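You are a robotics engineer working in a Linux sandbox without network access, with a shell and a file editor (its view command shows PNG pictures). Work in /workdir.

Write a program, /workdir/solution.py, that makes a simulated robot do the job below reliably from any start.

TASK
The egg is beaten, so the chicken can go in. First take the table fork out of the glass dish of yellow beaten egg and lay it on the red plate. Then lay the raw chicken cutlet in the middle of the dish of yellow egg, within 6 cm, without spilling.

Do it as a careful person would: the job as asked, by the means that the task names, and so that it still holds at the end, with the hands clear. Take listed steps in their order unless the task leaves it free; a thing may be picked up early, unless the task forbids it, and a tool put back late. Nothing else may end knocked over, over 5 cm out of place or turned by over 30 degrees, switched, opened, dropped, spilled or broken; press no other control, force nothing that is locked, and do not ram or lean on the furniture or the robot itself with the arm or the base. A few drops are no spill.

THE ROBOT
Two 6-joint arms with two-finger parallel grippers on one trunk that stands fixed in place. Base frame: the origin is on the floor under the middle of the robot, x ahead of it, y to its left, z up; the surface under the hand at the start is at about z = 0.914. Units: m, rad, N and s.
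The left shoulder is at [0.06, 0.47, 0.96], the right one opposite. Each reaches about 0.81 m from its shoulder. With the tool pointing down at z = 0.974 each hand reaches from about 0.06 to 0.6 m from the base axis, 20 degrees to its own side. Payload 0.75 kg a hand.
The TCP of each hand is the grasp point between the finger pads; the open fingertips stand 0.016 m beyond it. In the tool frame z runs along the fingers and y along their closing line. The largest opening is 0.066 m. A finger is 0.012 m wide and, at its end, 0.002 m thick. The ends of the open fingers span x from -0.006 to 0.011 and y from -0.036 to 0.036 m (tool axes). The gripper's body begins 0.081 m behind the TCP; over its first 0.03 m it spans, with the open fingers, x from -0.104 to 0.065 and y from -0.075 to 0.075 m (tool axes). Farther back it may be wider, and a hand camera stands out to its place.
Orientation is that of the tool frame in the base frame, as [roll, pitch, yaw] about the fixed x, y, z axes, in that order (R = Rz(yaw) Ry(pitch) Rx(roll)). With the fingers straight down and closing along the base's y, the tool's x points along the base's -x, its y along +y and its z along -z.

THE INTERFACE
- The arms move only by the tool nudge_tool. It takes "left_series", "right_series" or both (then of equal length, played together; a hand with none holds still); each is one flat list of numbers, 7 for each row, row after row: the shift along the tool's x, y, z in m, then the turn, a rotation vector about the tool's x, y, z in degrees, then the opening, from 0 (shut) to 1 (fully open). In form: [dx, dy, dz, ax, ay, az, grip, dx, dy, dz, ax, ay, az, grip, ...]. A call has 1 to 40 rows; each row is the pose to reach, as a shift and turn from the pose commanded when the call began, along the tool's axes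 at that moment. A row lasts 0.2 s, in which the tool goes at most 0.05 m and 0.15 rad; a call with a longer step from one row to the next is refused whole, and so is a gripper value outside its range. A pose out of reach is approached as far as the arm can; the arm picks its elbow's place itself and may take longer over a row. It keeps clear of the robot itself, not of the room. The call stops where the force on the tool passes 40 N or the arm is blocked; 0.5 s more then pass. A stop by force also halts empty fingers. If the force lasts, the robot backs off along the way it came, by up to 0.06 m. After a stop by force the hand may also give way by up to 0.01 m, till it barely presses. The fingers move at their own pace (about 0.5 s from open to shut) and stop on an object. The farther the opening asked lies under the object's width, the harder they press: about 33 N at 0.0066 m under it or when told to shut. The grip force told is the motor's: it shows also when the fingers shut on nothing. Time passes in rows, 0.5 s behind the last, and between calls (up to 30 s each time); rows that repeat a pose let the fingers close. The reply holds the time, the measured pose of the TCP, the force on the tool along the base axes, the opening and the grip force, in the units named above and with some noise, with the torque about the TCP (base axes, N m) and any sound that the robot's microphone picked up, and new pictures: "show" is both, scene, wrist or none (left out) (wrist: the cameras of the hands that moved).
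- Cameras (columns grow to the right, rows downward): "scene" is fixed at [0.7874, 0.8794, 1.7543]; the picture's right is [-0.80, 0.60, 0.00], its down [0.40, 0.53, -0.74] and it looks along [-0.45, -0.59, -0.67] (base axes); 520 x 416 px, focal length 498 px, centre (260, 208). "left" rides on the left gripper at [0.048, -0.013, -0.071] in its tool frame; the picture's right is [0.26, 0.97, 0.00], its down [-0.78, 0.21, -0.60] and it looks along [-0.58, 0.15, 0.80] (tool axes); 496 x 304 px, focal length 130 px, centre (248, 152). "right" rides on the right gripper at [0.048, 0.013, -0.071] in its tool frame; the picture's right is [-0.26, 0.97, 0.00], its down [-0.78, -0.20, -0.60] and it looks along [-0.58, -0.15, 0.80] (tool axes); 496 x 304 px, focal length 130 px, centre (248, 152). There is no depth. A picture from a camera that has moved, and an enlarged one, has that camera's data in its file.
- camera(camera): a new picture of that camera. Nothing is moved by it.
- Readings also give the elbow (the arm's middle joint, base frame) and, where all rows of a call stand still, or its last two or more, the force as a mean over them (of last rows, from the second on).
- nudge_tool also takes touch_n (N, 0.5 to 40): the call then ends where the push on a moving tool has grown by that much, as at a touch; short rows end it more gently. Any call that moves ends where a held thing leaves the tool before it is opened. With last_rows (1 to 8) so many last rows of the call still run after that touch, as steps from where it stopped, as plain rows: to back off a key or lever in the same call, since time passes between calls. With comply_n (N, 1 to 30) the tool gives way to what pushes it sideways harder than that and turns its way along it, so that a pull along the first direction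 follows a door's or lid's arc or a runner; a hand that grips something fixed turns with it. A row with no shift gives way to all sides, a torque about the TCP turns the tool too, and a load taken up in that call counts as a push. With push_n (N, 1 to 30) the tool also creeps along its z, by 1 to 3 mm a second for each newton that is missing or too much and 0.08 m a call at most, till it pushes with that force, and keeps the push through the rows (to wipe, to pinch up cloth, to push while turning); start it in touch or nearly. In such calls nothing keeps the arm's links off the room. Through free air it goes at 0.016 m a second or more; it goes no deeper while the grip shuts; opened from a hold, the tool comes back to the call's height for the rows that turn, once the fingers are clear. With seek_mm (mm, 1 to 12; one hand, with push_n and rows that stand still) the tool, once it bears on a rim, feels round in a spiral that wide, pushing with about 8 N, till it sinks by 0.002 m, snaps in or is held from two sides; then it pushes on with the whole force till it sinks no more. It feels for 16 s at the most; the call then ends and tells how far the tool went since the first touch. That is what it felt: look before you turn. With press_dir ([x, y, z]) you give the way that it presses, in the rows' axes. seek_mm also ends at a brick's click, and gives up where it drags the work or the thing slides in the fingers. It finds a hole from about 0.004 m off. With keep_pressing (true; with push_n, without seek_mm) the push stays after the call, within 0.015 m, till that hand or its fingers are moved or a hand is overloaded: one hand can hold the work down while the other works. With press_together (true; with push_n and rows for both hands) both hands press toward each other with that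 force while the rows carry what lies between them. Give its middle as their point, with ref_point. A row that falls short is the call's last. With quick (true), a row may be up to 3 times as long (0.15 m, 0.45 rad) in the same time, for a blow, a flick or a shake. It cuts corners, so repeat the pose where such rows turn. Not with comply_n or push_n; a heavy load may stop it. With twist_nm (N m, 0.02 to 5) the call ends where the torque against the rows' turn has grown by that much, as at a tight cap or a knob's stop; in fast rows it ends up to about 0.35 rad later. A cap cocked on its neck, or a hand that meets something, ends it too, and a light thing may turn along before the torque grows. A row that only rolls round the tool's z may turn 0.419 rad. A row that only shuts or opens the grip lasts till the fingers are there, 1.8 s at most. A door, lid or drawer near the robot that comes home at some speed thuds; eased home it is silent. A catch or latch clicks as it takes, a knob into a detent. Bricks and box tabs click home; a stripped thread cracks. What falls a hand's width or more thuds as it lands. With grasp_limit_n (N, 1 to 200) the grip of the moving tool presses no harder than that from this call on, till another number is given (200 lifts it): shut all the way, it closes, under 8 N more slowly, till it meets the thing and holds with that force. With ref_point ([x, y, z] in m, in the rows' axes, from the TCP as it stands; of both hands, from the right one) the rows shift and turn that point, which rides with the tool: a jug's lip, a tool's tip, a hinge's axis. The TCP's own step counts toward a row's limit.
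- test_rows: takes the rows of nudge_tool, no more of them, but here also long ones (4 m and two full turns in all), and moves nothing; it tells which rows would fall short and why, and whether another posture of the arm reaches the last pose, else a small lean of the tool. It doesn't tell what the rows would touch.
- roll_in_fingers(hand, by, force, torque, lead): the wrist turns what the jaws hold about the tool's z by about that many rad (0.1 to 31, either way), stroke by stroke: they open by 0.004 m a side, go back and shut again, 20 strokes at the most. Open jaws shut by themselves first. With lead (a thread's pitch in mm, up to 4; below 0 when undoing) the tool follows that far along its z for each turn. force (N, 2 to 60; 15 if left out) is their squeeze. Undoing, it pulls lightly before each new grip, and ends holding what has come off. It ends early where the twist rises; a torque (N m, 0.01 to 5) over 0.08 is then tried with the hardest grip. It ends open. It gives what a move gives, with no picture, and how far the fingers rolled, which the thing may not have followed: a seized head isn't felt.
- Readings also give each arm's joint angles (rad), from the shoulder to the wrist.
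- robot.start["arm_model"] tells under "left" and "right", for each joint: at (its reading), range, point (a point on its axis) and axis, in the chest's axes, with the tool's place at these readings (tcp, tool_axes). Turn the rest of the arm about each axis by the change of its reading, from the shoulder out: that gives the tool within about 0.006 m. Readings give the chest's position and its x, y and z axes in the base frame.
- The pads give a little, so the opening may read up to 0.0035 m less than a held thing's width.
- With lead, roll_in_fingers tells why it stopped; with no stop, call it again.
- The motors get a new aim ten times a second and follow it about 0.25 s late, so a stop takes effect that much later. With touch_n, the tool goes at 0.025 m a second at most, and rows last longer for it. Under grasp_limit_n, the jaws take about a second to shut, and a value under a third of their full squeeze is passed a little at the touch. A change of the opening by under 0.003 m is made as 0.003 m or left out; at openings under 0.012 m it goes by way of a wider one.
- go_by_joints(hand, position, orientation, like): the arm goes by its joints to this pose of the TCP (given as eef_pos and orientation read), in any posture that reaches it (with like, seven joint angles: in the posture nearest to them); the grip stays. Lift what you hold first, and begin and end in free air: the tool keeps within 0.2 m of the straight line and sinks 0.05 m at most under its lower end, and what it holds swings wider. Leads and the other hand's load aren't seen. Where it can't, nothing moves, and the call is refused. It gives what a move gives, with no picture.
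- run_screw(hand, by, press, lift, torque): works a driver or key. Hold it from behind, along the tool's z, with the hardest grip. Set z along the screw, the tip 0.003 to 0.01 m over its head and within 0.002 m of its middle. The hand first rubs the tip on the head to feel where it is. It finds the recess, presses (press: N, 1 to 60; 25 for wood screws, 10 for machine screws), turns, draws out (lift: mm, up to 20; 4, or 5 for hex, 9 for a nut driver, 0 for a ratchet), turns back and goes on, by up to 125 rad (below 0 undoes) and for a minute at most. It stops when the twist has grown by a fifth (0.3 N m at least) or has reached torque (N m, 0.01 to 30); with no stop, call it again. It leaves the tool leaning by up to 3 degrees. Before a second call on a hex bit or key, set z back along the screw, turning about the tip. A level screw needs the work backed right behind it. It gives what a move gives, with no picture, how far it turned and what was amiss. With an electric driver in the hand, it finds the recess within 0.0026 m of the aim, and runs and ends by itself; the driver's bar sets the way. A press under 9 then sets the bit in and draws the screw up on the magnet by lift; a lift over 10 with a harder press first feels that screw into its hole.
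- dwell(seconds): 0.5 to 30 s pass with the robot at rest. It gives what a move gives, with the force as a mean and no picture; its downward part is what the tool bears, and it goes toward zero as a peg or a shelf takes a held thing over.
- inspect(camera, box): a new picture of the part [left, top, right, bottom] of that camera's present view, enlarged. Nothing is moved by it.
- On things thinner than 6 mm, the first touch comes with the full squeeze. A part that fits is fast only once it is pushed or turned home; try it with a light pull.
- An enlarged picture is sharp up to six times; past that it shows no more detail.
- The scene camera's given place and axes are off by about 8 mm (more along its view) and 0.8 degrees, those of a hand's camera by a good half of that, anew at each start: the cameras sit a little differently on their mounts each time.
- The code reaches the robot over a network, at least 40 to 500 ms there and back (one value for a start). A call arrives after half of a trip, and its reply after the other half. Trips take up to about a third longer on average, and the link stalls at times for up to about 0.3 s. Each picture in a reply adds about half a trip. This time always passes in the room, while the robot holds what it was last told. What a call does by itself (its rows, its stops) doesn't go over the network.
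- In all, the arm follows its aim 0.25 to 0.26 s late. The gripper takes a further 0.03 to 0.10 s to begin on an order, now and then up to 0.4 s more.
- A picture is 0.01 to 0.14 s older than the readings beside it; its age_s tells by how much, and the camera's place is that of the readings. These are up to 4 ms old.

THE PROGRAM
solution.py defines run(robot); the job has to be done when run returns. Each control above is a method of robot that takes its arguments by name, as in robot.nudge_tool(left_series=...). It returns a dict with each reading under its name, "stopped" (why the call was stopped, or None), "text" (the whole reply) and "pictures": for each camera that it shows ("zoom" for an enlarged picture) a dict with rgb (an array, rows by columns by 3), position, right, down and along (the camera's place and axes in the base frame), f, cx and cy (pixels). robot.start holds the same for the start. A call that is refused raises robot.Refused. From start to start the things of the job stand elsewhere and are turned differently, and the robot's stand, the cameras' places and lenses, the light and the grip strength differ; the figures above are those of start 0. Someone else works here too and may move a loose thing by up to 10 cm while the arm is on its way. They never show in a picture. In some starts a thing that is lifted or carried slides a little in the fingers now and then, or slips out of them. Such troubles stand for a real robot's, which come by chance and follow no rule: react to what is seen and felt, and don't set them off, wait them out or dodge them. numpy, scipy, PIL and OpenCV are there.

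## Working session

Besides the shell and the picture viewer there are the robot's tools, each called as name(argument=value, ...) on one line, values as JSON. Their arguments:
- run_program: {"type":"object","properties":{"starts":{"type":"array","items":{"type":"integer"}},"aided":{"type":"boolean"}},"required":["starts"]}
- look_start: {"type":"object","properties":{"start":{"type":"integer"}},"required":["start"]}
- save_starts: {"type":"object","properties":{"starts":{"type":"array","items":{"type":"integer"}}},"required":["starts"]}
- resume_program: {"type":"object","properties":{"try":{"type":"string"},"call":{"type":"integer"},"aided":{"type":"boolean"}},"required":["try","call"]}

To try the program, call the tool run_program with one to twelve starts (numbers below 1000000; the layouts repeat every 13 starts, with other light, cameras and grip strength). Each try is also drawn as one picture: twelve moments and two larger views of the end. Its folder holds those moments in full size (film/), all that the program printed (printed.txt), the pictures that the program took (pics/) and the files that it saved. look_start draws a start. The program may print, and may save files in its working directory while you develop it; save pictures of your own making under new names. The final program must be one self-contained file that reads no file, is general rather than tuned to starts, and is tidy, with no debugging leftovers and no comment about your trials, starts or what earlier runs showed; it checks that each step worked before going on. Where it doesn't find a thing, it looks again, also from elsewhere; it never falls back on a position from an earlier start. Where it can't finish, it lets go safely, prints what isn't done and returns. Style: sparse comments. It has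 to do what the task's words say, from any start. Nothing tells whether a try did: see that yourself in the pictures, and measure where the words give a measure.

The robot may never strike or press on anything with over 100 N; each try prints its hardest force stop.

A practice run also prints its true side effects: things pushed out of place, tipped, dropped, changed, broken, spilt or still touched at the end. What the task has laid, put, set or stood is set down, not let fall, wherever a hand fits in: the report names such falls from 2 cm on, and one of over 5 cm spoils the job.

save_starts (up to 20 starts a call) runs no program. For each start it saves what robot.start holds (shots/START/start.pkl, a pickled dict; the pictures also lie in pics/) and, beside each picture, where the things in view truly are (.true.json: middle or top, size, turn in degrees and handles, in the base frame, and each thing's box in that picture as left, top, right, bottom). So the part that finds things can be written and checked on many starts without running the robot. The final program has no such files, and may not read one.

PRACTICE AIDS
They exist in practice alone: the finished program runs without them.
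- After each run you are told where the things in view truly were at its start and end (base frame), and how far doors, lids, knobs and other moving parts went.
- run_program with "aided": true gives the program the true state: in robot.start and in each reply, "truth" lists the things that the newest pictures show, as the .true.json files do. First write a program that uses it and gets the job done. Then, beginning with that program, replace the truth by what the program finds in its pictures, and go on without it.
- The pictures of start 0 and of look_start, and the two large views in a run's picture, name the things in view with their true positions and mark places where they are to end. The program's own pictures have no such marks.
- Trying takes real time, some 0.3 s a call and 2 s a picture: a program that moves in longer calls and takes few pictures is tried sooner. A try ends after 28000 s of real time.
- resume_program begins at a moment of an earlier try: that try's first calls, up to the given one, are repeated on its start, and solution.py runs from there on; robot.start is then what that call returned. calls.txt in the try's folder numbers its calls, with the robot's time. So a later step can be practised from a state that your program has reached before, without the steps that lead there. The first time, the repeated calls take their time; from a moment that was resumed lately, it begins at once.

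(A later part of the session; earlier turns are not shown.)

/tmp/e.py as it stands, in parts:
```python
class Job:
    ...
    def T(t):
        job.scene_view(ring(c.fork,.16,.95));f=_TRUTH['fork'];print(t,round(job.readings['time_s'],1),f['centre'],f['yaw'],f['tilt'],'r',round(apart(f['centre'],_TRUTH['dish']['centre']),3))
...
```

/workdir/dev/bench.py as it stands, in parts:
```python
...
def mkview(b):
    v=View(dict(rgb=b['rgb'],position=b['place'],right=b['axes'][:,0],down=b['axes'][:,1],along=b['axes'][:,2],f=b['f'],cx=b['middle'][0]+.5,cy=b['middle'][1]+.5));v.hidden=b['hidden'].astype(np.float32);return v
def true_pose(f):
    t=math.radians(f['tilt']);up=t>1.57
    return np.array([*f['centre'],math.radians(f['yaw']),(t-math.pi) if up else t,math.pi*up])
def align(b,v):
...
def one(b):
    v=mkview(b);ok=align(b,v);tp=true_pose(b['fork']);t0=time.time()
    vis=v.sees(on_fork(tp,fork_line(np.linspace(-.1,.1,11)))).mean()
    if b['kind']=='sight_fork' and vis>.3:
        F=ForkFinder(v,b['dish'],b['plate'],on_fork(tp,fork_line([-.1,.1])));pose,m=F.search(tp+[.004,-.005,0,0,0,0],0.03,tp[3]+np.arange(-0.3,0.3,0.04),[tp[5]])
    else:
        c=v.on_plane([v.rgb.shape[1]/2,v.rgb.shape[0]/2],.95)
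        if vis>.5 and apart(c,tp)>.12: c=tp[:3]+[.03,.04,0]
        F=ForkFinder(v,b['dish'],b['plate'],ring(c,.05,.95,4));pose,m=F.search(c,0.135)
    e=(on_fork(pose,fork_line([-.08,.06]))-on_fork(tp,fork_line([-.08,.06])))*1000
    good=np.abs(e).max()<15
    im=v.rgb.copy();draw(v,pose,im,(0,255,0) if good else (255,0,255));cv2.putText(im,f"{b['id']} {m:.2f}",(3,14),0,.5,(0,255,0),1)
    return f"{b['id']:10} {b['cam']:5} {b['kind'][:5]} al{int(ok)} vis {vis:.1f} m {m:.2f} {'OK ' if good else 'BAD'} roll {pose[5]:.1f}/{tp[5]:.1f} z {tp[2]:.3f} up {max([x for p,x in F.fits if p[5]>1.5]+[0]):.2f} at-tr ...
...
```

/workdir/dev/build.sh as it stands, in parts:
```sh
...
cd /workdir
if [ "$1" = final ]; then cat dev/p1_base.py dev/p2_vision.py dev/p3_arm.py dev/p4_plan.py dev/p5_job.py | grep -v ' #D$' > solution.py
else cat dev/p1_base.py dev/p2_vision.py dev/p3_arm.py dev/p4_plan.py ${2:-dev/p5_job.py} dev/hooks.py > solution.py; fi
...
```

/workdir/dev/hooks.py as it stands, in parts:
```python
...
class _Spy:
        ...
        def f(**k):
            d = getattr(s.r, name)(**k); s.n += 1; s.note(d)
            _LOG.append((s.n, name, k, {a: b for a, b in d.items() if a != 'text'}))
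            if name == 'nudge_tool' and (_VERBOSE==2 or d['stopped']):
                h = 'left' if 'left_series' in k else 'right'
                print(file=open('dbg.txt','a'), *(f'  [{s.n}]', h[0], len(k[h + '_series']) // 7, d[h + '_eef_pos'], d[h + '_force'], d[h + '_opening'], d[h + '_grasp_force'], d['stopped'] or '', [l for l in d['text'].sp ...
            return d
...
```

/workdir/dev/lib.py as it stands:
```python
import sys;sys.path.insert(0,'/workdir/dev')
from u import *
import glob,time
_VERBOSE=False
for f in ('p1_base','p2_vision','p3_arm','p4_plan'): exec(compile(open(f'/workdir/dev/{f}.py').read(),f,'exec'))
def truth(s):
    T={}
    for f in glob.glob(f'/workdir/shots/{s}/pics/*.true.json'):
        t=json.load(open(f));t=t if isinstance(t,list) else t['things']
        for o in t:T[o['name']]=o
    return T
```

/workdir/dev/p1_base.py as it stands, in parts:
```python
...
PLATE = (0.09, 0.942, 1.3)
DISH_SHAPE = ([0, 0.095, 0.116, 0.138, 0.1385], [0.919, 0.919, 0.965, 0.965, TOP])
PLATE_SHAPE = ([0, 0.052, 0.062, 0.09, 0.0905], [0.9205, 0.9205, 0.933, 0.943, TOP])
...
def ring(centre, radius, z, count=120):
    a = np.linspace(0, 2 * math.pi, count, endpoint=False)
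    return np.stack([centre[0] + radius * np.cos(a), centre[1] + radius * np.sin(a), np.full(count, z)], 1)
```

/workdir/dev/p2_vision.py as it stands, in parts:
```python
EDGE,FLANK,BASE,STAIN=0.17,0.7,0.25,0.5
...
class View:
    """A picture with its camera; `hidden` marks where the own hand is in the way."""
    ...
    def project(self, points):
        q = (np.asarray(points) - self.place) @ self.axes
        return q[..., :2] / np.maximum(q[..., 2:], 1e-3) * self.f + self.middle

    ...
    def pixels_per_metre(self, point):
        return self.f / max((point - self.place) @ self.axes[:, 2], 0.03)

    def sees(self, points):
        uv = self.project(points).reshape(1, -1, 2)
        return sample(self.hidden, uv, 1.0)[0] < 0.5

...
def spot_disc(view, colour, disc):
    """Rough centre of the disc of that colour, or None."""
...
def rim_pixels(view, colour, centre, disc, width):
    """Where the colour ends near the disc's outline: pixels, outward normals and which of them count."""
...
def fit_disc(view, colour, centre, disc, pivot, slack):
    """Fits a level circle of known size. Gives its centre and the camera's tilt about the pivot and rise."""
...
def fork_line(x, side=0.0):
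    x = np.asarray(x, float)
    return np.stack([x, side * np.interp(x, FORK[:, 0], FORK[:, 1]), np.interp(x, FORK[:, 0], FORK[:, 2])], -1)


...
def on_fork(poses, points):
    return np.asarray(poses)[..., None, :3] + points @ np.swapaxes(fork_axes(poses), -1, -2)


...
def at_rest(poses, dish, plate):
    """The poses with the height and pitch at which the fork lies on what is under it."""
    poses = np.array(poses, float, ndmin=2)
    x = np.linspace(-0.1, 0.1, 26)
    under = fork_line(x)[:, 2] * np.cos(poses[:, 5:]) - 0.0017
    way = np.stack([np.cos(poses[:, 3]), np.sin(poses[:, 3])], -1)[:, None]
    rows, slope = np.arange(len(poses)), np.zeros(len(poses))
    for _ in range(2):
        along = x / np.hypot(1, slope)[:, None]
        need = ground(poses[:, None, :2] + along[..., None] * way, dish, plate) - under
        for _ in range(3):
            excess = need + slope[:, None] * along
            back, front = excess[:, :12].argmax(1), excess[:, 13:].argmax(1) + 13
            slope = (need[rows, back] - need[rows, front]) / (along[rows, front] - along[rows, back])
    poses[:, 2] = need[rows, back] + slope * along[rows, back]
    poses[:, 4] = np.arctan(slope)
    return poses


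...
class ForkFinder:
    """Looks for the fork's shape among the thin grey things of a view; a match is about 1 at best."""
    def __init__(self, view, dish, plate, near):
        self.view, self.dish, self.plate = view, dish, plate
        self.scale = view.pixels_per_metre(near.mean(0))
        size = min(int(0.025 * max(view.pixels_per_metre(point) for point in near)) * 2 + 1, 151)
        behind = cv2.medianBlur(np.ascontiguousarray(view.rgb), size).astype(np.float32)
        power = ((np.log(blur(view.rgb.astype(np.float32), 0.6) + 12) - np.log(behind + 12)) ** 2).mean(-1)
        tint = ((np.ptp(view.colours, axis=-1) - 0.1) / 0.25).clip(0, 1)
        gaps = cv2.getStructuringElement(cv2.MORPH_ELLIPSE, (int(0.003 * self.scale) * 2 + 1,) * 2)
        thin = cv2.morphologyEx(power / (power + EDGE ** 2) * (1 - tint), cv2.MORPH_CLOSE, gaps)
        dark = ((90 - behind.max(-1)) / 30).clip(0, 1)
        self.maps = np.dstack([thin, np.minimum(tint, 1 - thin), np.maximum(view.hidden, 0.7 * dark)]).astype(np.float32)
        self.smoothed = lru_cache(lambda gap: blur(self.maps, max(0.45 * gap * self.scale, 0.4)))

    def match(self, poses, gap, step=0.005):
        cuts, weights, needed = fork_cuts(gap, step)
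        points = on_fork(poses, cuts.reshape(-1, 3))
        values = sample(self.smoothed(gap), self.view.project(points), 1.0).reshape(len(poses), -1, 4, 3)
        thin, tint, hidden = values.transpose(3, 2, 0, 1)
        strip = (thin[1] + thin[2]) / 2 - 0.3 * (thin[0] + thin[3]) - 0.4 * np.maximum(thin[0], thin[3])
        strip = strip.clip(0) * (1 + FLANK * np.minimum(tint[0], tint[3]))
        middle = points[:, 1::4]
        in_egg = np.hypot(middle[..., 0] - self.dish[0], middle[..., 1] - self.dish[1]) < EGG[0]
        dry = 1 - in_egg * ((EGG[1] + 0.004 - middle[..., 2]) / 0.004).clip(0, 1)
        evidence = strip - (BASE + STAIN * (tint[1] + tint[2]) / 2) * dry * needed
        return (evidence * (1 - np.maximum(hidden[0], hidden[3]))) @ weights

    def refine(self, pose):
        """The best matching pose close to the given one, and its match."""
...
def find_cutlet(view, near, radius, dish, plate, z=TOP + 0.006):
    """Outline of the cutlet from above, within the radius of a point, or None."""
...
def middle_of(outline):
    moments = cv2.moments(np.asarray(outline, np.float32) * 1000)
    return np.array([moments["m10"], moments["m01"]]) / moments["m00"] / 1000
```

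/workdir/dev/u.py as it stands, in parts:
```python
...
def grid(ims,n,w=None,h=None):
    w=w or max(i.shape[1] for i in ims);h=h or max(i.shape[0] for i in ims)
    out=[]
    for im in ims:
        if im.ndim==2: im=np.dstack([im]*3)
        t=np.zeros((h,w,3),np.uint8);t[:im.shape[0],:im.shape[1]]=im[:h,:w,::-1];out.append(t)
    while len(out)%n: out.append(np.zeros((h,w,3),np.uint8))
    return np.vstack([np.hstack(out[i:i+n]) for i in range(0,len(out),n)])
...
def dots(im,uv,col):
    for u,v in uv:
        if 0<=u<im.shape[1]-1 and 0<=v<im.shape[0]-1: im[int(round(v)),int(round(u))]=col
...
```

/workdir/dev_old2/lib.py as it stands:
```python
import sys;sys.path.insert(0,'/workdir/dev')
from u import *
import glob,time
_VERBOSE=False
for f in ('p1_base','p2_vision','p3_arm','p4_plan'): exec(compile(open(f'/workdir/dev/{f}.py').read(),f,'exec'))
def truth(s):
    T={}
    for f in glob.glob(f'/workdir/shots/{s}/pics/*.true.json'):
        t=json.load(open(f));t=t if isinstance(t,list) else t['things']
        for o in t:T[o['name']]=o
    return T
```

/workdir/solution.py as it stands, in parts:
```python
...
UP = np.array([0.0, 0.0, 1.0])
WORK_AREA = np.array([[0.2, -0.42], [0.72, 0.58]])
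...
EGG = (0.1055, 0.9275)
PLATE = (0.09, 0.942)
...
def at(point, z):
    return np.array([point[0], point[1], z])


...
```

```bash
cd /workdir; export OMP_NUM_THREADS=1 OPENBLAS_NUM_THREADS=1; cat > /tmp/v2.py <<'E'
exec(open('/workdir/dev/bench.py').read().split("if __name__")[0])
B={b['id']:b for f in sorted(glob.glob('/workdir/bench/*.pkl')) for b in pickle.load(open(f,'rb'))}
for k in sys.argv[1:]:
    b=B[k];v=mkview(b);align(b,v);tp=true_pose(b['fork'])
    F=ForkFinder(v,b['dish'],b['plate'],on_fork(tp,fork_line([-.1,.1])));p,m=F.refine(tp)
    r=at_rest(p,b['dish'],b['plate'])
    print(k,'true',tp,'ref',p,m,'\n   rest',r[0],F.match(r,.0035,.014),F.match(r,.0022,.008),'ends r',np.linalg.norm(on_fork(tp,fork_line([-.1,.1]))[:,:2]-b['dish'],axis=1),b['fork']['foot_top_z'])
E
python3 /tmp/v2.py 10:4:22 10:3:22 10:3:24 10:3:39 10:0:7 10:0:31 10:1:29 10:0:64 10:2:28;  python3 dev/vmap.py 10:4:22 10:3:22 10:3:24 10:3:39
```

```text
10:4:22 true [ 0.381   0.202   0.927  -0.0698  0.0175  0.    ] ref [ 0.3794  0.2067  0.9268 -0.0689  0.0194 -0.0081] 0.29180974514771724 
   rest [ 0.3794  0.2067  0.9363 -0.0689  0.0562 -0.0081] [-0.5924] [-0.5781] ends r [0.1008 0.0994] [0.917, 0.936]
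10:3:22 true [ 0.395   0.257   0.923  -0.5934 -0.0873  3.1416] ref [ 0.3961  0.2554  0.9226 -0.5917 -0.0908  3.1127] 0.346686283910094 
   rest [ 0.3961  0.2554  0.9317 -0.5917 -0.0711  3.1127] [-0.1613] [-0.2792] ends r [0.101 0.103] [0.906, 0.94]
10:3:24 true [ 0.395   0.257   0.923  -0.5934 -0.0873  3.1416] ref [ 0.3978  0.2568  0.9232 -0.5784 -0.0897  3.1795] 0.4435194737093486 
   rest [ 0.3978  0.2568  0.9306 -0.5784 -0.077   3.1795] [0.1169] [0.0744] ends r [0.101 0.103] [0.906, 0.94]
10:3:39 true [ 0.395   0.257   0.923  -0.5934 -0.0873  3.1416] ref [ 0.3964  0.2586  0.923  -0.5731 -0.0901  3.1597] 0.4437511554207612 
   rest [ 0.3964  0.2586  0.9308 -0.5731 -0.0287  3.1597] [0.2527] [0.1924] ends r [0.101 0.103] [0.906, 0.94]
10:0:7 true [0.438  0.202  0.963  2.8798 0.3665 0.    ] ref [0.438  0.2022 0.9628 2.9015 0.3573 0.2119] 0.30444362338518655 
   rest [0.438  0.2022 0.9605 2.9015 0.3546 0.2119] [0.1969] [0.0561] ends r [0.185 0.043] [0.919, 1.006]
10:0:31 true [ 0.319   0.263   0.953  -0.0175  0.2618  0.    ] ref [ 0.3158  0.2631  0.953  -0.0186  0.2587  0.0393] 0.49039157351994395 
   rest [ 0.3158  0.2631  0.9528 -0.0186  0.2733  0.0393] [0.5943] [0.4996] ends r [0.1459 0.0474] [0.919, 0.988]
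10:1:29 true [ 0.476   0.028   0.947  -0.8552  0.0349  0.    ] ref [ 0.4754  0.0296  0.9486 -0.8397  0.0443  0.0344] 0.6621694689709693 
   rest [ 0.4754  0.0296  0.9453 -0.8397  0.0452  0.0344] [0.4807] [0.149] ends r [0.2131 0.3998] [0.935, 0.96]
10:0:64 true [ 0.476  -0.147   0.948  -1.0472  0.0175  0.    ] ref [ 0.4734 -0.1493  0.948  -1.0653  0.0407  0.0769] 0.42803267884831403 
   rest [ 0.4734 -0.1493  0.9463 -1.0653  0.0232  0.0769] [0.416] [0.2478] ends r [0.3306 0.5232] [0.938, 0.959]
10:2:28 true [ 0.464  -0.012   0.947  -0.4887  0.0349  0.    ] ref [ 0.4622 -0.0126  0.9476 -0.4869  0.0434  0.0376] 0.33694966377690433 
   rest [ 0.4622 -0.0126  0.9455 -0.4869  0.0517  0.0376] [0.285] [0.0974] ends r [0.3128 0.452 ] [0.934, 0.96]
```

View /workdir/view/a.png

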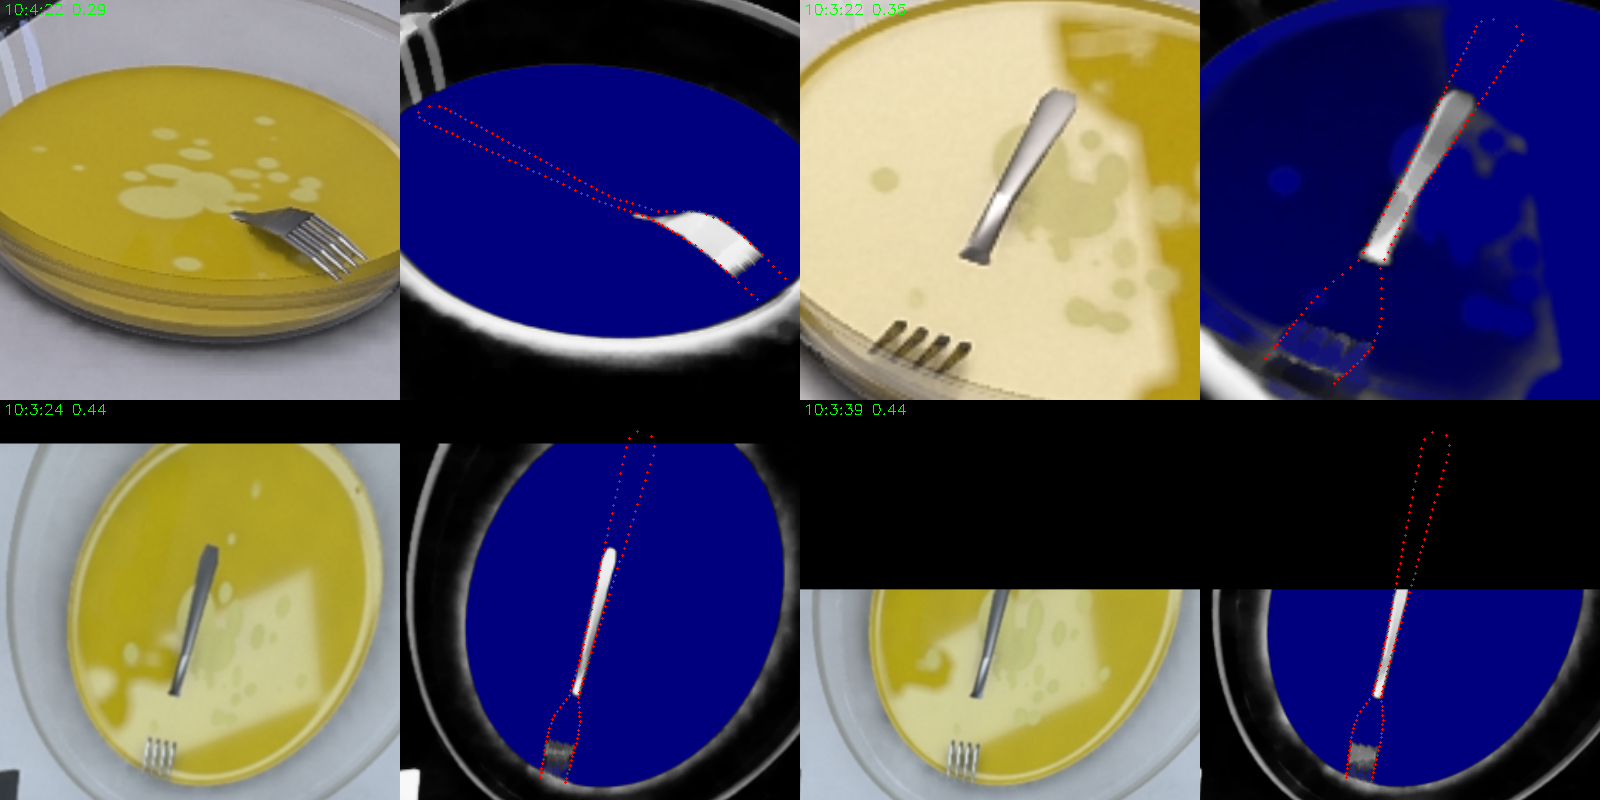

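```bash
cd /workdir; export OMP_NUM_THREADS=1 OPENBLAS_NUM_THREADS=1; python3 - <<'E'
p='dev/p2_vision.py';s=open(p).read()
s=s.replace("under = fork_line(x)[:, 2] * np.cos(poses[:, 5:]) - 0.0017","under = (fork_line(x)[:, 2] - 0.001) * np.cos(poses[:, 5:]) - 0.002")
open(p,'w').write(s)
p='dev/p1_base.py';s=open(p).read()
s=s.replace("DISH_SHAPE = ([0, 0.095, 0.116,","DISH_SHAPE = ([0, 0.105, 0.116,")
open(p,'w').write(s)
E
python3 dev/bench.py | cut -c1-120 | grep -v "vis 0.0"
```

```text
9:7:7      scene find_ al1 vis 1.0 m 0.41 OK  roll 0.1/0.0 z 0.963 up 0.17 at-true 0.42 e [ 0. -2. -2.] [-1. -0.  0.] 3.
9:7:9      left  sight al0 vis 1.0 m 0.69 OK  roll 0.1/0.0 z 0.963 up 0.00 at-true 0.77 e [ 6.  8. -4.] [ 3. 12.  1.] 0.
9:7:25     scene find_ al1 vis 1.0 m 0.75 OK  roll 0.0/0.0 z 0.947 up 0.40 at-true 0.75 e [-2.  1. -0.] [-1.  3.  1.] 3.
10:0:7     scene find_ al1 vis 1.0 m 0.31 OK  roll 0.2/0.0 z 0.963 up 0.17 at-true 0.30 e [-0. -1. -2.] [-1. -0. -1.] 3.
10:0:9     left  sight al0 vis 0.5 m 0.13 OK  roll -0.0/0.0 z 0.963 up 0.00 at-true 0.13 e [-2.  0. -1.] [-4. -4. -0.] 0
10:0:31    scene find_ al1 vis 1.0 m 0.49 OK  roll 0.0/0.0 z 0.953 up 0.30 at-true 0.49 e [-3.  0. -0.] [-3. -0.  0.] 2.
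10:0:33    left  sight al1 vis 1.0 m 0.71 OK  roll -0.0/0.0 z 0.953 up 0.00 at-true 0.70 e [-5. -2.  3.] [-5.  1.  0.] 0
10:0:45    scene find_ al1 vis 1.0 m 0.49 OK  roll 0.0/0.0 z 0.954 up 0.26 at-true 0.50 e [-4.  2.  1.] [-4.  0. -1.] 3.
10:0:47    left  sight al1 vis 1.0 m 0.99 OK  roll 0.1/0.0 z 0.954 up 0.00 at-true 0.97 e [ 0. -3.  3.] [-1.  1. -1.] 0.
10:0:64    scene find_ al1 vis 1.0 m 0.45 OK  roll 0.1/0.0 z 0.948 up 0.31 at-true 0.44 e [-1. -1.  2.] [-5. -4. -3.] 3.
10:1:7     scene find_ al1 vis 1.0 m 0.47 OK  roll 0.1/0.0 z 0.963 up 0.28 at-true 0.47 e [ 1.  5. -1.] [-1.  4.  0.] 3.
10:1:9     left  find_ al1 vis 1.0 m 0.49 OK  roll 0.2/0.0 z 0.963 up 0.46 at-true 0.49 e [ 5.  1. -2.] [ 1.  1. -1.] 2.
10:1:11    left  sight al0 vis 1.0 m 0.88 OK  roll 0.1/0.0 z 0.963 up 0.00 at-true 0.89 e [-0. -0.  1.] [-5.  0. -1.] 0.
10:1:29    scene find_ al1 vis 1.0 m 0.65 OK  roll 0.1/0.0 z 0.947 up 0.29 at-true 0.65 e [-1.  1.  2.] [ 1.  3. -1.] 3.
10:1:31    left  sight al1 vis 1.0 m 0.96 OK  roll -0.0/0.0 z 0.947 up 0.00 at-true 0.95 e [3. 3. 3.] [ 1.  1. -1.] 0.4s
10:1:33    left  sight al1 vis 1.0 m 0.97 OK  roll 0.0/0.0 z 0.947 up 0.00 at-true 0.95 e [2. 2. 3.] [ 0.  0. -1.] 0.5s
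10:1:158   left  sight al1 vis 1.0 m 0.90 OK  roll -0.0/0.0 z 0.947 up 0.00 at-true 0.90 e [2. 2. 1.] [ 1.  1. -0.] 0.5s
10:2:7     scene find_ al1 vis 1.0 m 0.42 OK  roll 0.2/0.0 z 0.963 up 0.27 at-true 0.43 e [-0. -3. -1.] [-0. -3. -1.] 3.
10:2:9     left  sight al0 vis 0.5 m 0.30 OK  roll -0.1/0.0 z 0.963 up 0.00 at-true 0.30 e [-2. -8.  3.] [ 3. -3.  1.] 0
10:2:28    scene find_ al1 vis 1.0 m 0.33 OK  roll 0.0/0.0 z 0.947 up 0.14 at-true 0.33 e [-3. -1. -0.] [-4. -2. -2.] 3.
10:3:7     scene find_ al1 vis 1.0 m 0.44 OK  roll -0.1/0.0 z 0.963 up 0.32 at-true 0.42 e [-1.  2. -2.] [-1.  1. -0.] 3
10:3:9     left  sight al1 vis 1.0 m 0.73 OK  roll 0.0/0.0 z 0.963 up 0.00 at-true 0.73 e [-2.  2.  2.] [-1.  4. -1.] 0.
10:3:22    scene find_ al1 vis 1.0 m 0.28 OK  roll -0.1/3.1 z 0.923 up 0.34 at-true 0.34 e [-3. -0.  0.] [-2.  1. 12.] 3
10:3:24    left  find_ al1 vis 0.9 m 0.43 OK  roll 0.1/3.1 z 0.923 up 0.44 at-true 0.44 e [ 2. -1. -0.] [2. 1. 9.] 3.1s
10:3:26    scene find_ al1 vis 1.0 m 0.28 OK  roll -0.1/3.1 z 0.923 up 0.36 at-true 0.35 e [-4. -1.  0.] [-4.  1. 12.] 3
10:3:27    scene find_ al1 vis 1.0 m 0.27 OK  roll -0.0/3.1 z 0.923 up 0.33 at-true 0.33 e [-4.  0.  0.] [-3.  2. 11.] 3
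10:3:32    scene find_ al1 vis 1.0 m 0.33 OK  roll -0.1/3.1 z 0.923 up 0.40 at-true 0.39 e [-3.  0. -0.] [-3.  2. 12.] 3
10:3:37    left  find_ al1 vis 1.0 m 0.42 OK  roll 0.2/3.1 z 0.923 up 0.51 at-true 0.51 e [3. 4. 0.] [ 3.  4. 10.] 3.1s
10:3:39    left  find_ al1 vis 0.6 m 0.37 BAD roll -0.1/3.1 z 0.923 up 0.45 at-true 0.44  3.3s
10:3:41    left  find_ al1 vis 1.0 m 0.33 OK  roll 0.2/3.1 z 0.923 up 0.34 at-true 0.34 e [0. 0. 0.] [1. 1. 9.] 3.1s
10:3:43    left  find_ al1 vis 0.8 m 0.58 OK  roll 0.0/3.1 z 0.923 up 0.59 at-true 0.59 e [-1. -4. -0.] [ 2. -0.  9.] 3.
10:3:46    right find_ al1 vis 0.2 m 0.06 BAD roll 0.1/3.1 z 0.923 up 0.07 at-true 0.01  3.1s
10:3:51    left  find_ al1 vis 0.8 m 0.48 OK  roll 0.2/3.1 z 0.923 up 0.49 at-true 0.49 e [ 0. -2.  0.] [-1. -3. 10.] 3.
10:3:53    left  find_ al1 vis 0.4 m 0.06 BAD roll 0.0/3.1 z 0.923 up 0.06 at-true 0.16  3.0s
10:4:7     scene find_ al1 vis 1.0 m 0.27 OK  roll 0.1/0.0 z 0.963 up 0.13 at-true 0.25 e [-6. -0. -2.] [-4.  2.  1.] 3.
10:4:9     left  sight al1 vis 1.0 m 1.05 OK  roll 0.1/0.0 z 0.963 up 0.00 at-true 1.05 e [-2. -0. -2.] [-1. -0.  1.] 0.
10:4:22    scene find_ al1 vis 1.0 m 0.31 OK  roll -0.0/0.0 z 0.927 up 0.18 at-true 0.30 e [-1.  8. -3.] [-1.  5. -0.] 3
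10:4:24    scene find_ al1 vis 1.0 m 0.30 OK  roll -0.0/0.0 z 0.927 up 0.18 at-true 0.29 e [-1.  8. -3.] [-2.  5. -0.] 3
10:5:7     scene find_ al1 vis 1.0 m 0.36 OK  roll -0.0/0.0 z 0.963 up 0.37 at-true 0.35 e [2. 1. 0.] [ 3.  3. -2.] 3.1s
10:5:9     left  sight al1 vis 1.0 m 0.22 OK  roll 0.0/0.0 z 0.963 up 0.00 at-true 0.24 e [-7.  2. -8.] [-9.  3. -1.] 0.
10:5:12    scene find_ al1 vis 1.0 m 0.36 OK  roll -0.0/0.0 z 0.963 up 0.37 at-true 0.37 e [2. 1. 0.] [ 3.  3. -2.] 3.0s
10:5:29    left  sight al1 vis 0.5 m 0.57 OK  roll 0.2/0.0 z 0.963 up 0.00 at-true 0.56 e [ 7.  8. -2.] [6. 1. 0.] 0.5s
10:5:34    left  sight al1 vis 1.0 m 0.20 OK  roll 0.0/0.0 z 0.963 up 0.00 at-true 0.23 e [-7.  5. -8.] [-9.  6. -0.] 0.
11:7:7     scene find_ al1 vis 1.0 m 0.41 OK  roll 0.1/0.0 z 0.963 up 0.17 at-true 0.41 e [ 0. -2. -2.] [-1.  0. -0.] 3.
11:7:9     left  sight al0 vis 1.0 m 0.68 OK  roll 0.1/0.0 z 0.963 up 0.00 at-true 0.74 e [ 6.  8. -3.] [ 3. 12.  2.] 0.
11:7:30    scene find_ al1 vis 1.0 m 0.48 OK  roll -0.0/0.0 z 0.951 up 0.41 at-true 0.48 e [ 3. -2.  2.] [ 1. -0. -2.] 3
11:7:32    left  sight al1 vis 1.0 m 1.05 OK  roll -0.0/0.0 z 0.951 up 0.00 at-true 1.03 e [ 2. -6.  6.] [-4.  0. -0.] 0
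```

```bash
cd /workdir; export OMP_NUM_THREADS=1 OPENBLAS_NUM_THREADS=1; python3 - <<'E'
p='dev/p2_vision.py';s=open(p).read()
s=s.replace("""        self.scale = view.pixels_per_metre(near.mean(0))
        size = min(int(0.025 * max(view.pixels_per_metre(point) for point in near)) * 2 + 1, 151)
""","""        seen = view.sees(near)
        scales = [view.pixels_per_metre(point) for point in (near[seen] if seen.any() else near)]
        self.scale, size = min(scales), min(int(0.025 * max(scales)) * 2 + 1, 151)
""")
s=s.replace("""        dry = 1 - in_egg * ((EGG[1] + 0.004 - middle[..., 2]) / 0.004).clip(0, 1)
        evidence = strip - (BASE + STAIN * (tint[1] + tint[2]) / 2) * dry * needed
        return (evidence * (1 - np.maximum(hidden[0], hidden[3]))) @ weights
""","""        dry = np.where(in_egg, middle[..., 2] - EGG[1], 1) / 0.004
        lack = (BASE + STAIN * (tint[1] + tint[2]) / 2) * needed
        evidence = strip * (dry + 1.3).clip(0, 1) - lack * dry.clip(0, 1)
        return (evidence * (1 - np.maximum(hidden[0], hidden[3]))) @ weights
""")
open(p,'w').write(s)
p='dev/bench.py';s=open(p).read()
s=s.replace("on_fork(tp,fork_line([-.1,.1]))","on_fork(tp,fork_line(np.linspace(-.1,.1,9)))")
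open(p,'w').write(s)
E
sed -i 's/fork_line(\[-.1,.1\])/fork_line(np.linspace(-.1,.1,9))/' dev/vmap.py
python3 dev/bench.py | cut -c1-120 | grep  -E "sight|10:3:|10:4:2"; cat > /tmp/t3.py <<'E'
exec(open('/workdir/dev/lib.py').read())
for s in (0,1,2,3,4,5,6,7,9,10,11,12):
    st=pickle.load(open(f'/workdir/shots/{s}/start.pkl','rb'));T=truth(s);v=View(st['pictures']['scene'])
    d=spot_disc(v,v.yellow,EGG);f=fit_disc(v,v.yellow,d,EGG,v.place,[.002,.002,.008]) if d is not None else None
    if f is None: print(s,'no dish');continue
    v.place=v.place+f[2]*UP+at(T['egg pie dish']['centre'][:2]-f[0],0)
    p=spot_disc(v,v.red,PLATE);out=[]
    for sl in (.0005,.002,.008):
        g=fit_disc(v,v.red,p,PLATE,v.place,[.001,.001,sl]) if p is not None else None
        out.append(None if g is None else ((g[0]-T['red side plate']['centre'][:2])*1000).round())
    o=find_cutlet(v,WORK_AREA.mean(0),.5,np.array(T['egg pie dish']['centre']),np.array(T['red side plate']['centre']))
    print(s,'rise',round(f[2]*1000),'plate',out,'cutlet',None if o is None else ((middle_of(o)-T['chicken cutlet']['centre'][:2])*1000).round())
    others=[(k,v['centre'][:2]) for k,v in T.items() if .2<v['centre'][0]<.7 and -.5<v['centre'][1]<T['egg pie dish']['centre'][1]+.24 and k not in('table fork','red side plate','chicken cutlet','egg pie dish')]
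    if others: print('   ',others)
E
python3 /tmp/t3.py
```

```text
9:7:9      left  sight al0 vis 1.0 m 0.76 OK  roll 0.1/0.0 z 0.963 up 0.00 at-true 0.79 e [ 6.  9. -4.] [ 4. 12.  1.] 0.
10:0:9     left  sight al0 vis 0.5 m 0.18 OK  roll -0.1/0.0 z 0.963 up 0.00 at-true 0.18 e [-3.  0. -1.] [-4. -5. -0.] 0
10:0:33    left  sight al1 vis 1.0 m 0.73 OK  roll -0.1/0.0 z 0.953 up 0.00 at-true 0.72 e [-4. -2.  4.] [-5.  1.  0.] 0
10:0:47    left  sight al1 vis 1.0 m 1.02 OK  roll 0.1/0.0 z 0.954 up 0.00 at-true 1.01 e [-0. -3.  4.] [-2.  1. -1.] 0.
10:1:11    left  sight al0 vis 1.0 m 0.98 OK  roll 0.1/0.0 z 0.963 up 0.00 at-true 0.98 e [-0. -0.  1.] [-5.  0. -1.] 0.
10:1:31    left  sight al1 vis 1.0 m 1.04 OK  roll 0.0/0.0 z 0.947 up 0.00 at-true 1.03 e [3. 3. 4.] [ 1.  1. -1.] 0.5s
10:1:33    left  sight al1 vis 1.0 m 1.06 OK  roll 0.0/0.0 z 0.947 up 0.00 at-true 1.05 e [2. 2. 2.] [ 0.  0. -1.] 0.5s
10:1:158   left  sight al1 vis 1.0 m 0.98 OK  roll -0.0/0.0 z 0.947 up 0.00 at-true 0.98 e [3. 2. 1.] [1. 1. 0.] 0.5s
10:2:9     left  sight al0 vis 0.5 m 0.33 OK  roll -0.1/0.0 z 0.963 up 0.00 at-true 0.32 e [-2. -8.  3.] [ 3. -3.  1.] 0
10:3:7     scene find_ al1 vis 1.0 m 0.44 OK  roll -0.1/0.0 z 0.963 up 0.25 at-true 0.43 e [-1.  2. -2.] [-1.  1. -0.] 3
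10:3:9     left  sight al1 vis 1.0 m 0.81 OK  roll -0.0/0.0 z 0.963 up 0.00 at-true 0.79 e [-2.  2.  3.] [-1.  4. -1.] 0
10:3:22    scene find_ al1 vis 1.0 m 0.25 BAD roll -0.1/3.1 z 0.923 up 0.32 at-true 0.31  3.2s
10:3:24    left  find_ al1 vis 0.9 m 0.35 OK  roll -0.0/3.1 z 0.923 up 0.39 at-true 0.42 e [-6.  3.  6.] [-4.  6. 14.] 3
10:3:26    scene find_ al1 vis 1.0 m 0.26 BAD roll -0.0/3.1 z 0.923 up 0.32 at-true 0.32  3.1s
10:3:27    scene find_ al1 vis 1.0 m 0.24 BAD roll -0.1/3.1 z 0.923 up 0.30 at-true 0.29  3.1s
10:3:30    scene find_ al1 vis 0.0 m 0.03 BAD roll 0.0/3.1 z 0.923 up 0.00 at-true 0.00  3.1s
10:3:31    scene find_ al1 vis 0.0 m 0.02 BAD roll -0.0/3.1 z 0.923 up 0.01 at-true 0.00  3.0s
10:3:32    scene find_ al1 vis 1.0 m 0.25 BAD roll 0.2/3.1 z 0.923 up 0.33 at-true 0.33  3.2s
10:3:37    left  find_ al1 vis 1.0 m 0.49 OK  roll 3.1/3.1 z 0.923 up 0.49 at-true 0.49 e [ 4. -1.  2.] [5. 0. 3.] 3.0s
10:3:39    left  find_ al1 vis 0.6 m 0.36 BAD roll -0.0/3.1 z 0.923 up 0.44 at-true 0.43  3.1s
10:3:41    left  find_ al1 vis 1.0 m 0.34 OK  roll 3.1/3.1 z 0.923 up 0.34 at-true 0.33 e [-4.  1.  5.] [-2.  5. -1.] 3.
10:3:43    left  find_ al1 vis 0.8 m 0.56 OK  roll 3.1/3.1 z 0.923 up 0.56 at-true 0.57 e [-6.  1.  4.] [-4.  4. -1.] 3.
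10:3:46    right find_ al1 vis 0.2 m 0.06 BAD roll 0.1/3.1 z 0.923 up 0.07 at-true 0.01  2.9s
10:3:48    right find_ al1 vis 0.0 m 0.06 BAD roll 0.0/3.1 z 0.923 up 0.05 at-true 0.00  2.9s
10:3:51    left  find_ al1 vis 0.8 m 0.48 OK  roll 3.2/3.1 z 0.923 up 0.48 at-true 0.46 e [-8.  5.  4.] [-8.  7. -1.] 3.
10:3:53    left  find_ al1 vis 0.4 m 0.03 BAD roll -0.0/3.1 z 0.923 up 0.06 at-true 0.16  2.9s
10:3:56    right find_ al1 vis 0.0 m 0.01 BAD roll 0.0/3.1 z 0.923 up 0.03 at-true 0.00  3.0s
10:3:58    right find_ al0 vis 0.0 m -0.00 BAD roll 0.0/3.1 z 0.923 up 0.00 at-true 0.00  3.1s
10:3:61    scene find_ al1 vis 0.0 m 0.04 BAD roll -0.1/3.1 z 0.923 up 0.07 at-true 0.00  3.2s
10:4:9     left  sight al1 vis 1.0 m 1.20 OK  roll 0.1/0.0 z 0.963 up 0.00 at-true 1.19 e [-2. -0. -2.] [-1. -0.  1.] 0.
10:4:22    scene find_ al1 vis 1.0 m 0.31 OK  roll -0.0/0.0 z 0.927 up 0.16 at-true 0.30 e [-1.  8. -2.] [-1.  5. -0.] 3
10:4:24    scene find_ al1 vis 1.0 m 0.31 OK  roll -0.0/0.0 z 0.927 up 0.13 at-true 0.29 e [-1.  8. -3.] [-2.  5. -0.] 3
10:5:9     left  sight al1 vis 1.0 m 0.23 OK  roll 0.0/0.0 z 0.963 up 0.00 at-true 0.25 e [-6.  1. -9.] [-8.  2. -2.] 0.
10:5:29    left  sight al1 vis 0.5 m 0.58 OK  roll 0.2/0.0 z 0.963 up 0.00 at-true 0.58 e [ 7.  9. -1.] [6. 1. 1.] 0.5s
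10:5:34    left  sight al1 vis 1.0 m 0.21 OK  roll 0.0/0.0 z 0.963 up 0.00 at-true 0.24 e [-8.  4. -9.] [-10.   6.  -1.]
11:7:9     left  sight al0 vis 1.0 m 0.74 OK  roll 0.1/0.0 z 0.963 up 0.00 at-true 0.77 e [ 6.  9. -5.] [ 4. 12.  1.] 0.
11:7:32    left  sight al1 vis 1.0 m 1.07 OK  roll -0.0/0.0 z 0.951 up 0.00 at-true 1.07 e [ 2. -6.  5.] [-3.  0. -1.] 0
0 rise 1 plate [array([-2.,  4.]), array([-2.,  4.]), array([-2.,  2.])] cutlet [-1. -3.]
1 rise -10 plate [array([ -4., -20.]), array([ -4., -22.]), array([ -4., -22.])] cutlet [-6. -6.]
2 rise 4 plate [array([2., 9.]), array([ 1., 14.]), array([2., 2.])] cutlet [-1. -4.]
3 rise -16 plate [array([-2.,  1.]), array([-2.,  1.]), array([-2.,  1.])] cutlet [0. 0.]
4 rise 7 plate [array([8., 3.]), array([8., 4.]), array([8., 3.])] cutlet [ 4. -2.]
5 rise 13 plate [array([2., 2.]), array([2., 3.]), array([1., 3.])] cutlet [-1.  0.]
6 rise 3 plate [array([-0., -6.]), array([-2., -1.]), array([-2., -1.])] cutlet [3. 1.]
7 rise -9 plate [array([ 1., -3.]), array([ 1., -2.]), array([ 1., -2.])] cutlet [ 2. -4.]
9 rise -4 plate [array([2., 1.]), array([8., 0.]), array([9., 0.])] cutlet [-1. -1.]
10 rise 5 plate [array([-5., -0.]), array([-2., -1.]), array([-2., -1.])] cutlet [ 2. -2.]
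11 rise -3 plate [array([2., 3.]), array([2., 3.]), array([2., 3.])] cutlet [ 0. -3.]
12 rise -3 plate [array([5., 6.]), array([4., 3.]), array([4., 3.])] cutlet [ 5. -2.]
```

```bash
cd /workdir; export OMP_NUM_THREADS=1 OPENBLAS_NUM_THREADS=1; sed -i 's/0.04),\[tp\[5\]\])/0.04))/' dev/bench.py; python3 dev/bench.py | cut -c1-120 | grep  -E "sight"; cat > /tmp/t4.py <<'E'
exec(open('/workdir/dev/lib.py').read())
ims=[]
for s in (1,2,9,4):
    st=pickle.load(open(f'/workdir/shots/{s}/start.pkl','rb'));T=truth(s);v=View(st['pictures']['scene'])
    d=spot_disc(v,v.yellow,EGG);f=fit_disc(v,v.yellow,d,EGG,v.place,[.002,.002,.008])
    v.place=v.place+f[2]*UP+at(T['egg pie dish']['centre'][:2]-f[0],0)
    p=spot_disc(v,v.red,PLATE);g=fit_disc(v,v.red,p,PLATE,v.place,[.001,.001,.0005])
    for c,disc,col,tc in((g[0],PLATE,v.red,T['red side plate']['centre']),(T['egg pie dish']['centre'],EGG,v.yellow,T['egg pie dish']['centre'])):
        u=v.project(at(c,disc[1]));k=3.2;M=np.array([[k,0,200-u[0]*k],[0,k,150-u[1]*k]]);a=cv2.warpAffine(v.rgb,M,(400,300),flags=cv2.INTER_CUBIC)
        dots(a,v.project(ring(c,*disc[:2]))@M[:,:2].T+M[:,2],(0,255,0));dots(a,v.project(ring(tc,*disc[:2]))@M[:,:2].T+M[:,2],(0,255,255))
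        px,_,good=rim_pixels(v,col,c,disc,.006);dots(a,px[good]@M[:,:2].T+M[:,2],(0,0,255));ims.append(a)
    print(v.place)
cv2.imwrite('view/a.png',grid(ims,4))
E
python3 /tmp/t4.py
```

```text
9:7:9      left  sight al0 vis 1.0 m 0.76 OK  roll 0.1/0.0 z 0.963 up 0.50 at-true 0.79 e [ 6.  9. -4.] [ 4. 12.  1.] 0.
10:0:9     left  sight al0 vis 0.5 m 0.18 OK  roll -0.1/0.0 z 0.963 up 0.19 at-true 0.18 e [-3.  0. -1.] [-4. -5. -0.] 0
10:0:33    left  sight al1 vis 1.0 m 0.73 OK  roll -0.1/0.0 z 0.953 up 0.67 at-true 0.72 e [-4. -2.  4.] [-5.  1.  0.] 0
10:0:47    left  sight al1 vis 1.0 m 1.02 OK  roll 0.1/0.0 z 0.954 up 0.75 at-true 1.01 e [-0. -3.  4.] [-2.  1. -1.] 0.
10:1:11    left  sight al0 vis 1.0 m 0.98 OK  roll 0.1/0.0 z 0.963 up 0.67 at-true 0.98 e [-0. -0.  1.] [-5.  0. -1.] 0.
10:1:31    left  sight al1 vis 1.0 m 1.04 OK  roll 0.0/0.0 z 0.947 up 0.72 at-true 1.03 e [3. 3. 4.] [ 1.  1. -1.] 0.8s
10:1:33    left  sight al1 vis 1.0 m 1.06 OK  roll 0.0/0.0 z 0.947 up 0.76 at-true 1.05 e [2. 2. 2.] [ 0.  0. -1.] 0.8s
10:1:158   left  sight al1 vis 1.0 m 0.98 OK  roll -0.0/0.0 z 0.947 up 0.72 at-true 0.98 e [3. 2. 1.] [1. 1. 0.] 0.8s
10:2:9     left  sight al0 vis 0.5 m 0.33 OK  roll -0.1/0.0 z 0.963 up 0.32 at-true 0.32 e [-2. -8.  3.] [ 3. -3.  1.] 0
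10:3:9     left  sight al1 vis 1.0 m 0.81 OK  roll -0.0/0.0 z 0.963 up 0.48 at-true 0.79 e [-2.  2.  3.] [-1.  4. -1.] 0
10:4:9     left  sight al1 vis 1.0 m 1.20 OK  roll 0.1/0.0 z 0.963 up 0.64 at-true 1.19 e [-2. -0. -2.] [-1. -0.  1.] 0.
10:5:9     left  sight al1 vis 1.0 m 0.23 OK  roll 0.0/0.0 z 0.963 up 0.02 at-true 0.25 e [-6.  1. -9.] [-8.  2. -2.] 0.
10:5:29    left  sight al1 vis 0.5 m 0.58 OK  roll 0.2/0.0 z 0.963 up 0.37 at-true 0.58 e [ 7.  9. -1.] [6. 1. 1.] 0.8s
10:5:34    left  sight al1 vis 1.0 m 0.21 OK  roll 0.0/0.0 z 0.963 up 0.02 at-true 0.24 e [-8.  4. -9.] [-10.   6.  -1.]
11:7:9     left  sight al0 vis 1.0 m 0.74 OK  roll 0.1/0.0 z 0.963 up 0.50 at-true 0.77 e [ 6.  9. -5.] [ 4. 12.  1.] 0.
11:7:32    left  sight al1 vis 1.0 m 1.07 OK  roll -0.0/0.0 z 0.951 up 0.77 at-true 1.07 e [ 2. -6.  5.] [-3.  0. -1.] 0
[ 0.5957 -0.7845  1.5806]
[0.9935 0.4479 1.6663]
[ 1.0732 -0.0339  1.5543]
[ 0.8096 -0.5447  1.5191]
```

View /workdir/view/a.png

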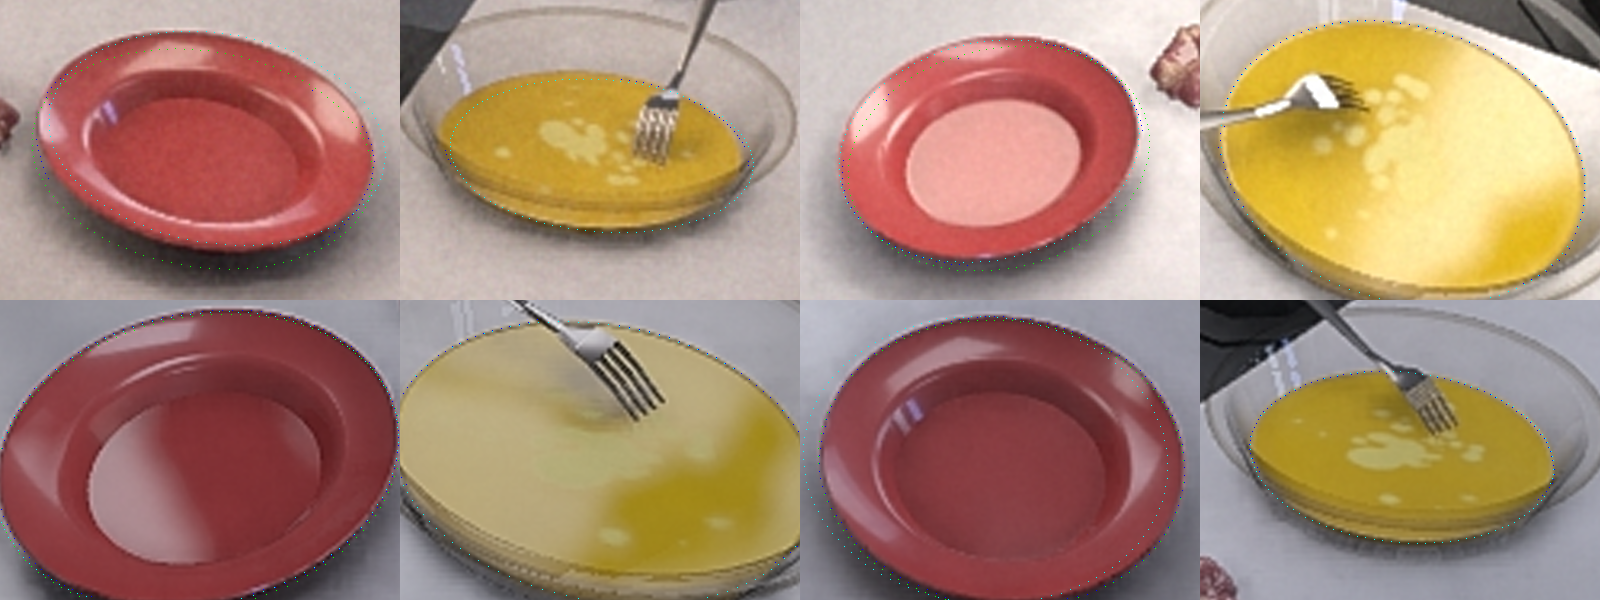

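```bash
cd /workdir; cat > /tmp/t4.py <<'E'
exec(open('/workdir/dev/lib.py').read())
ims=[]
def big(a,uv,c):
    for u in uv: cv2.circle(a,(int(round(u[0])),int(round(u[1]))),2,c,-1)
for s in (1,2):
    st=pickle.load(open(f'/workdir/shots/{s}/start.pkl','rb'));T=truth(s);v=View(st['pictures']['scene'])
    d=spot_disc(v,v.yellow,EGG);f=fit_disc(v,v.yellow,d,EGG,v.place,[.002,.002,.008])
    v.place=v.place+f[2]*UP+at(T['egg pie dish']['centre'][:2]-f[0],0)
    p=spot_disc(v,v.red,PLATE);g=fit_disc(v,v.red,p,PLATE,v.place,[.001,.001,.0005])
    print(p,g[0],T['red side plate']['centre'])
    for c,disc,col,tc in((g[0],PLATE,v.red,T['red side plate']['centre']),(T['egg pie dish']['centre'],EGG,v.yellow,T['egg pie dish']['centre'])):
        u=v.project(at(c,disc[1]));k=5;M=np.array([[k,0,350-u[0]*k],[0,k,230-u[1]*k]]);a=cv2.warpAffine(np.dstack([col*255]*3).astype(np.uint8),M,(700,460),flags=cv2.INTER_CUBIC)
        big(a,v.project(ring(c,*disc[:2]))@M[:,:2].T+M[:,2],(0,255,0));big(a,v.project(ring(tc,*disc[:2]))@M[:,:2].T+M[:,2],(255,0,0))
        px,_,good=rim_pixels(v,col,c,disc,.006);big(a,px[good]@M[:,:2].T+M[:,2],(0,0,255));ims.append(a)
cv2.imwrite('view/a.png',grid(ims,2))
E
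python3 /tmp/t4.py
```

```text
[0.496 0.   ] [ 0.4952 -0.0156] [0.499, 0.004, 0.928]
[ 0.496 -0.028] [ 0.4981 -0.0171] [0.496, -0.026, 0.928]
```

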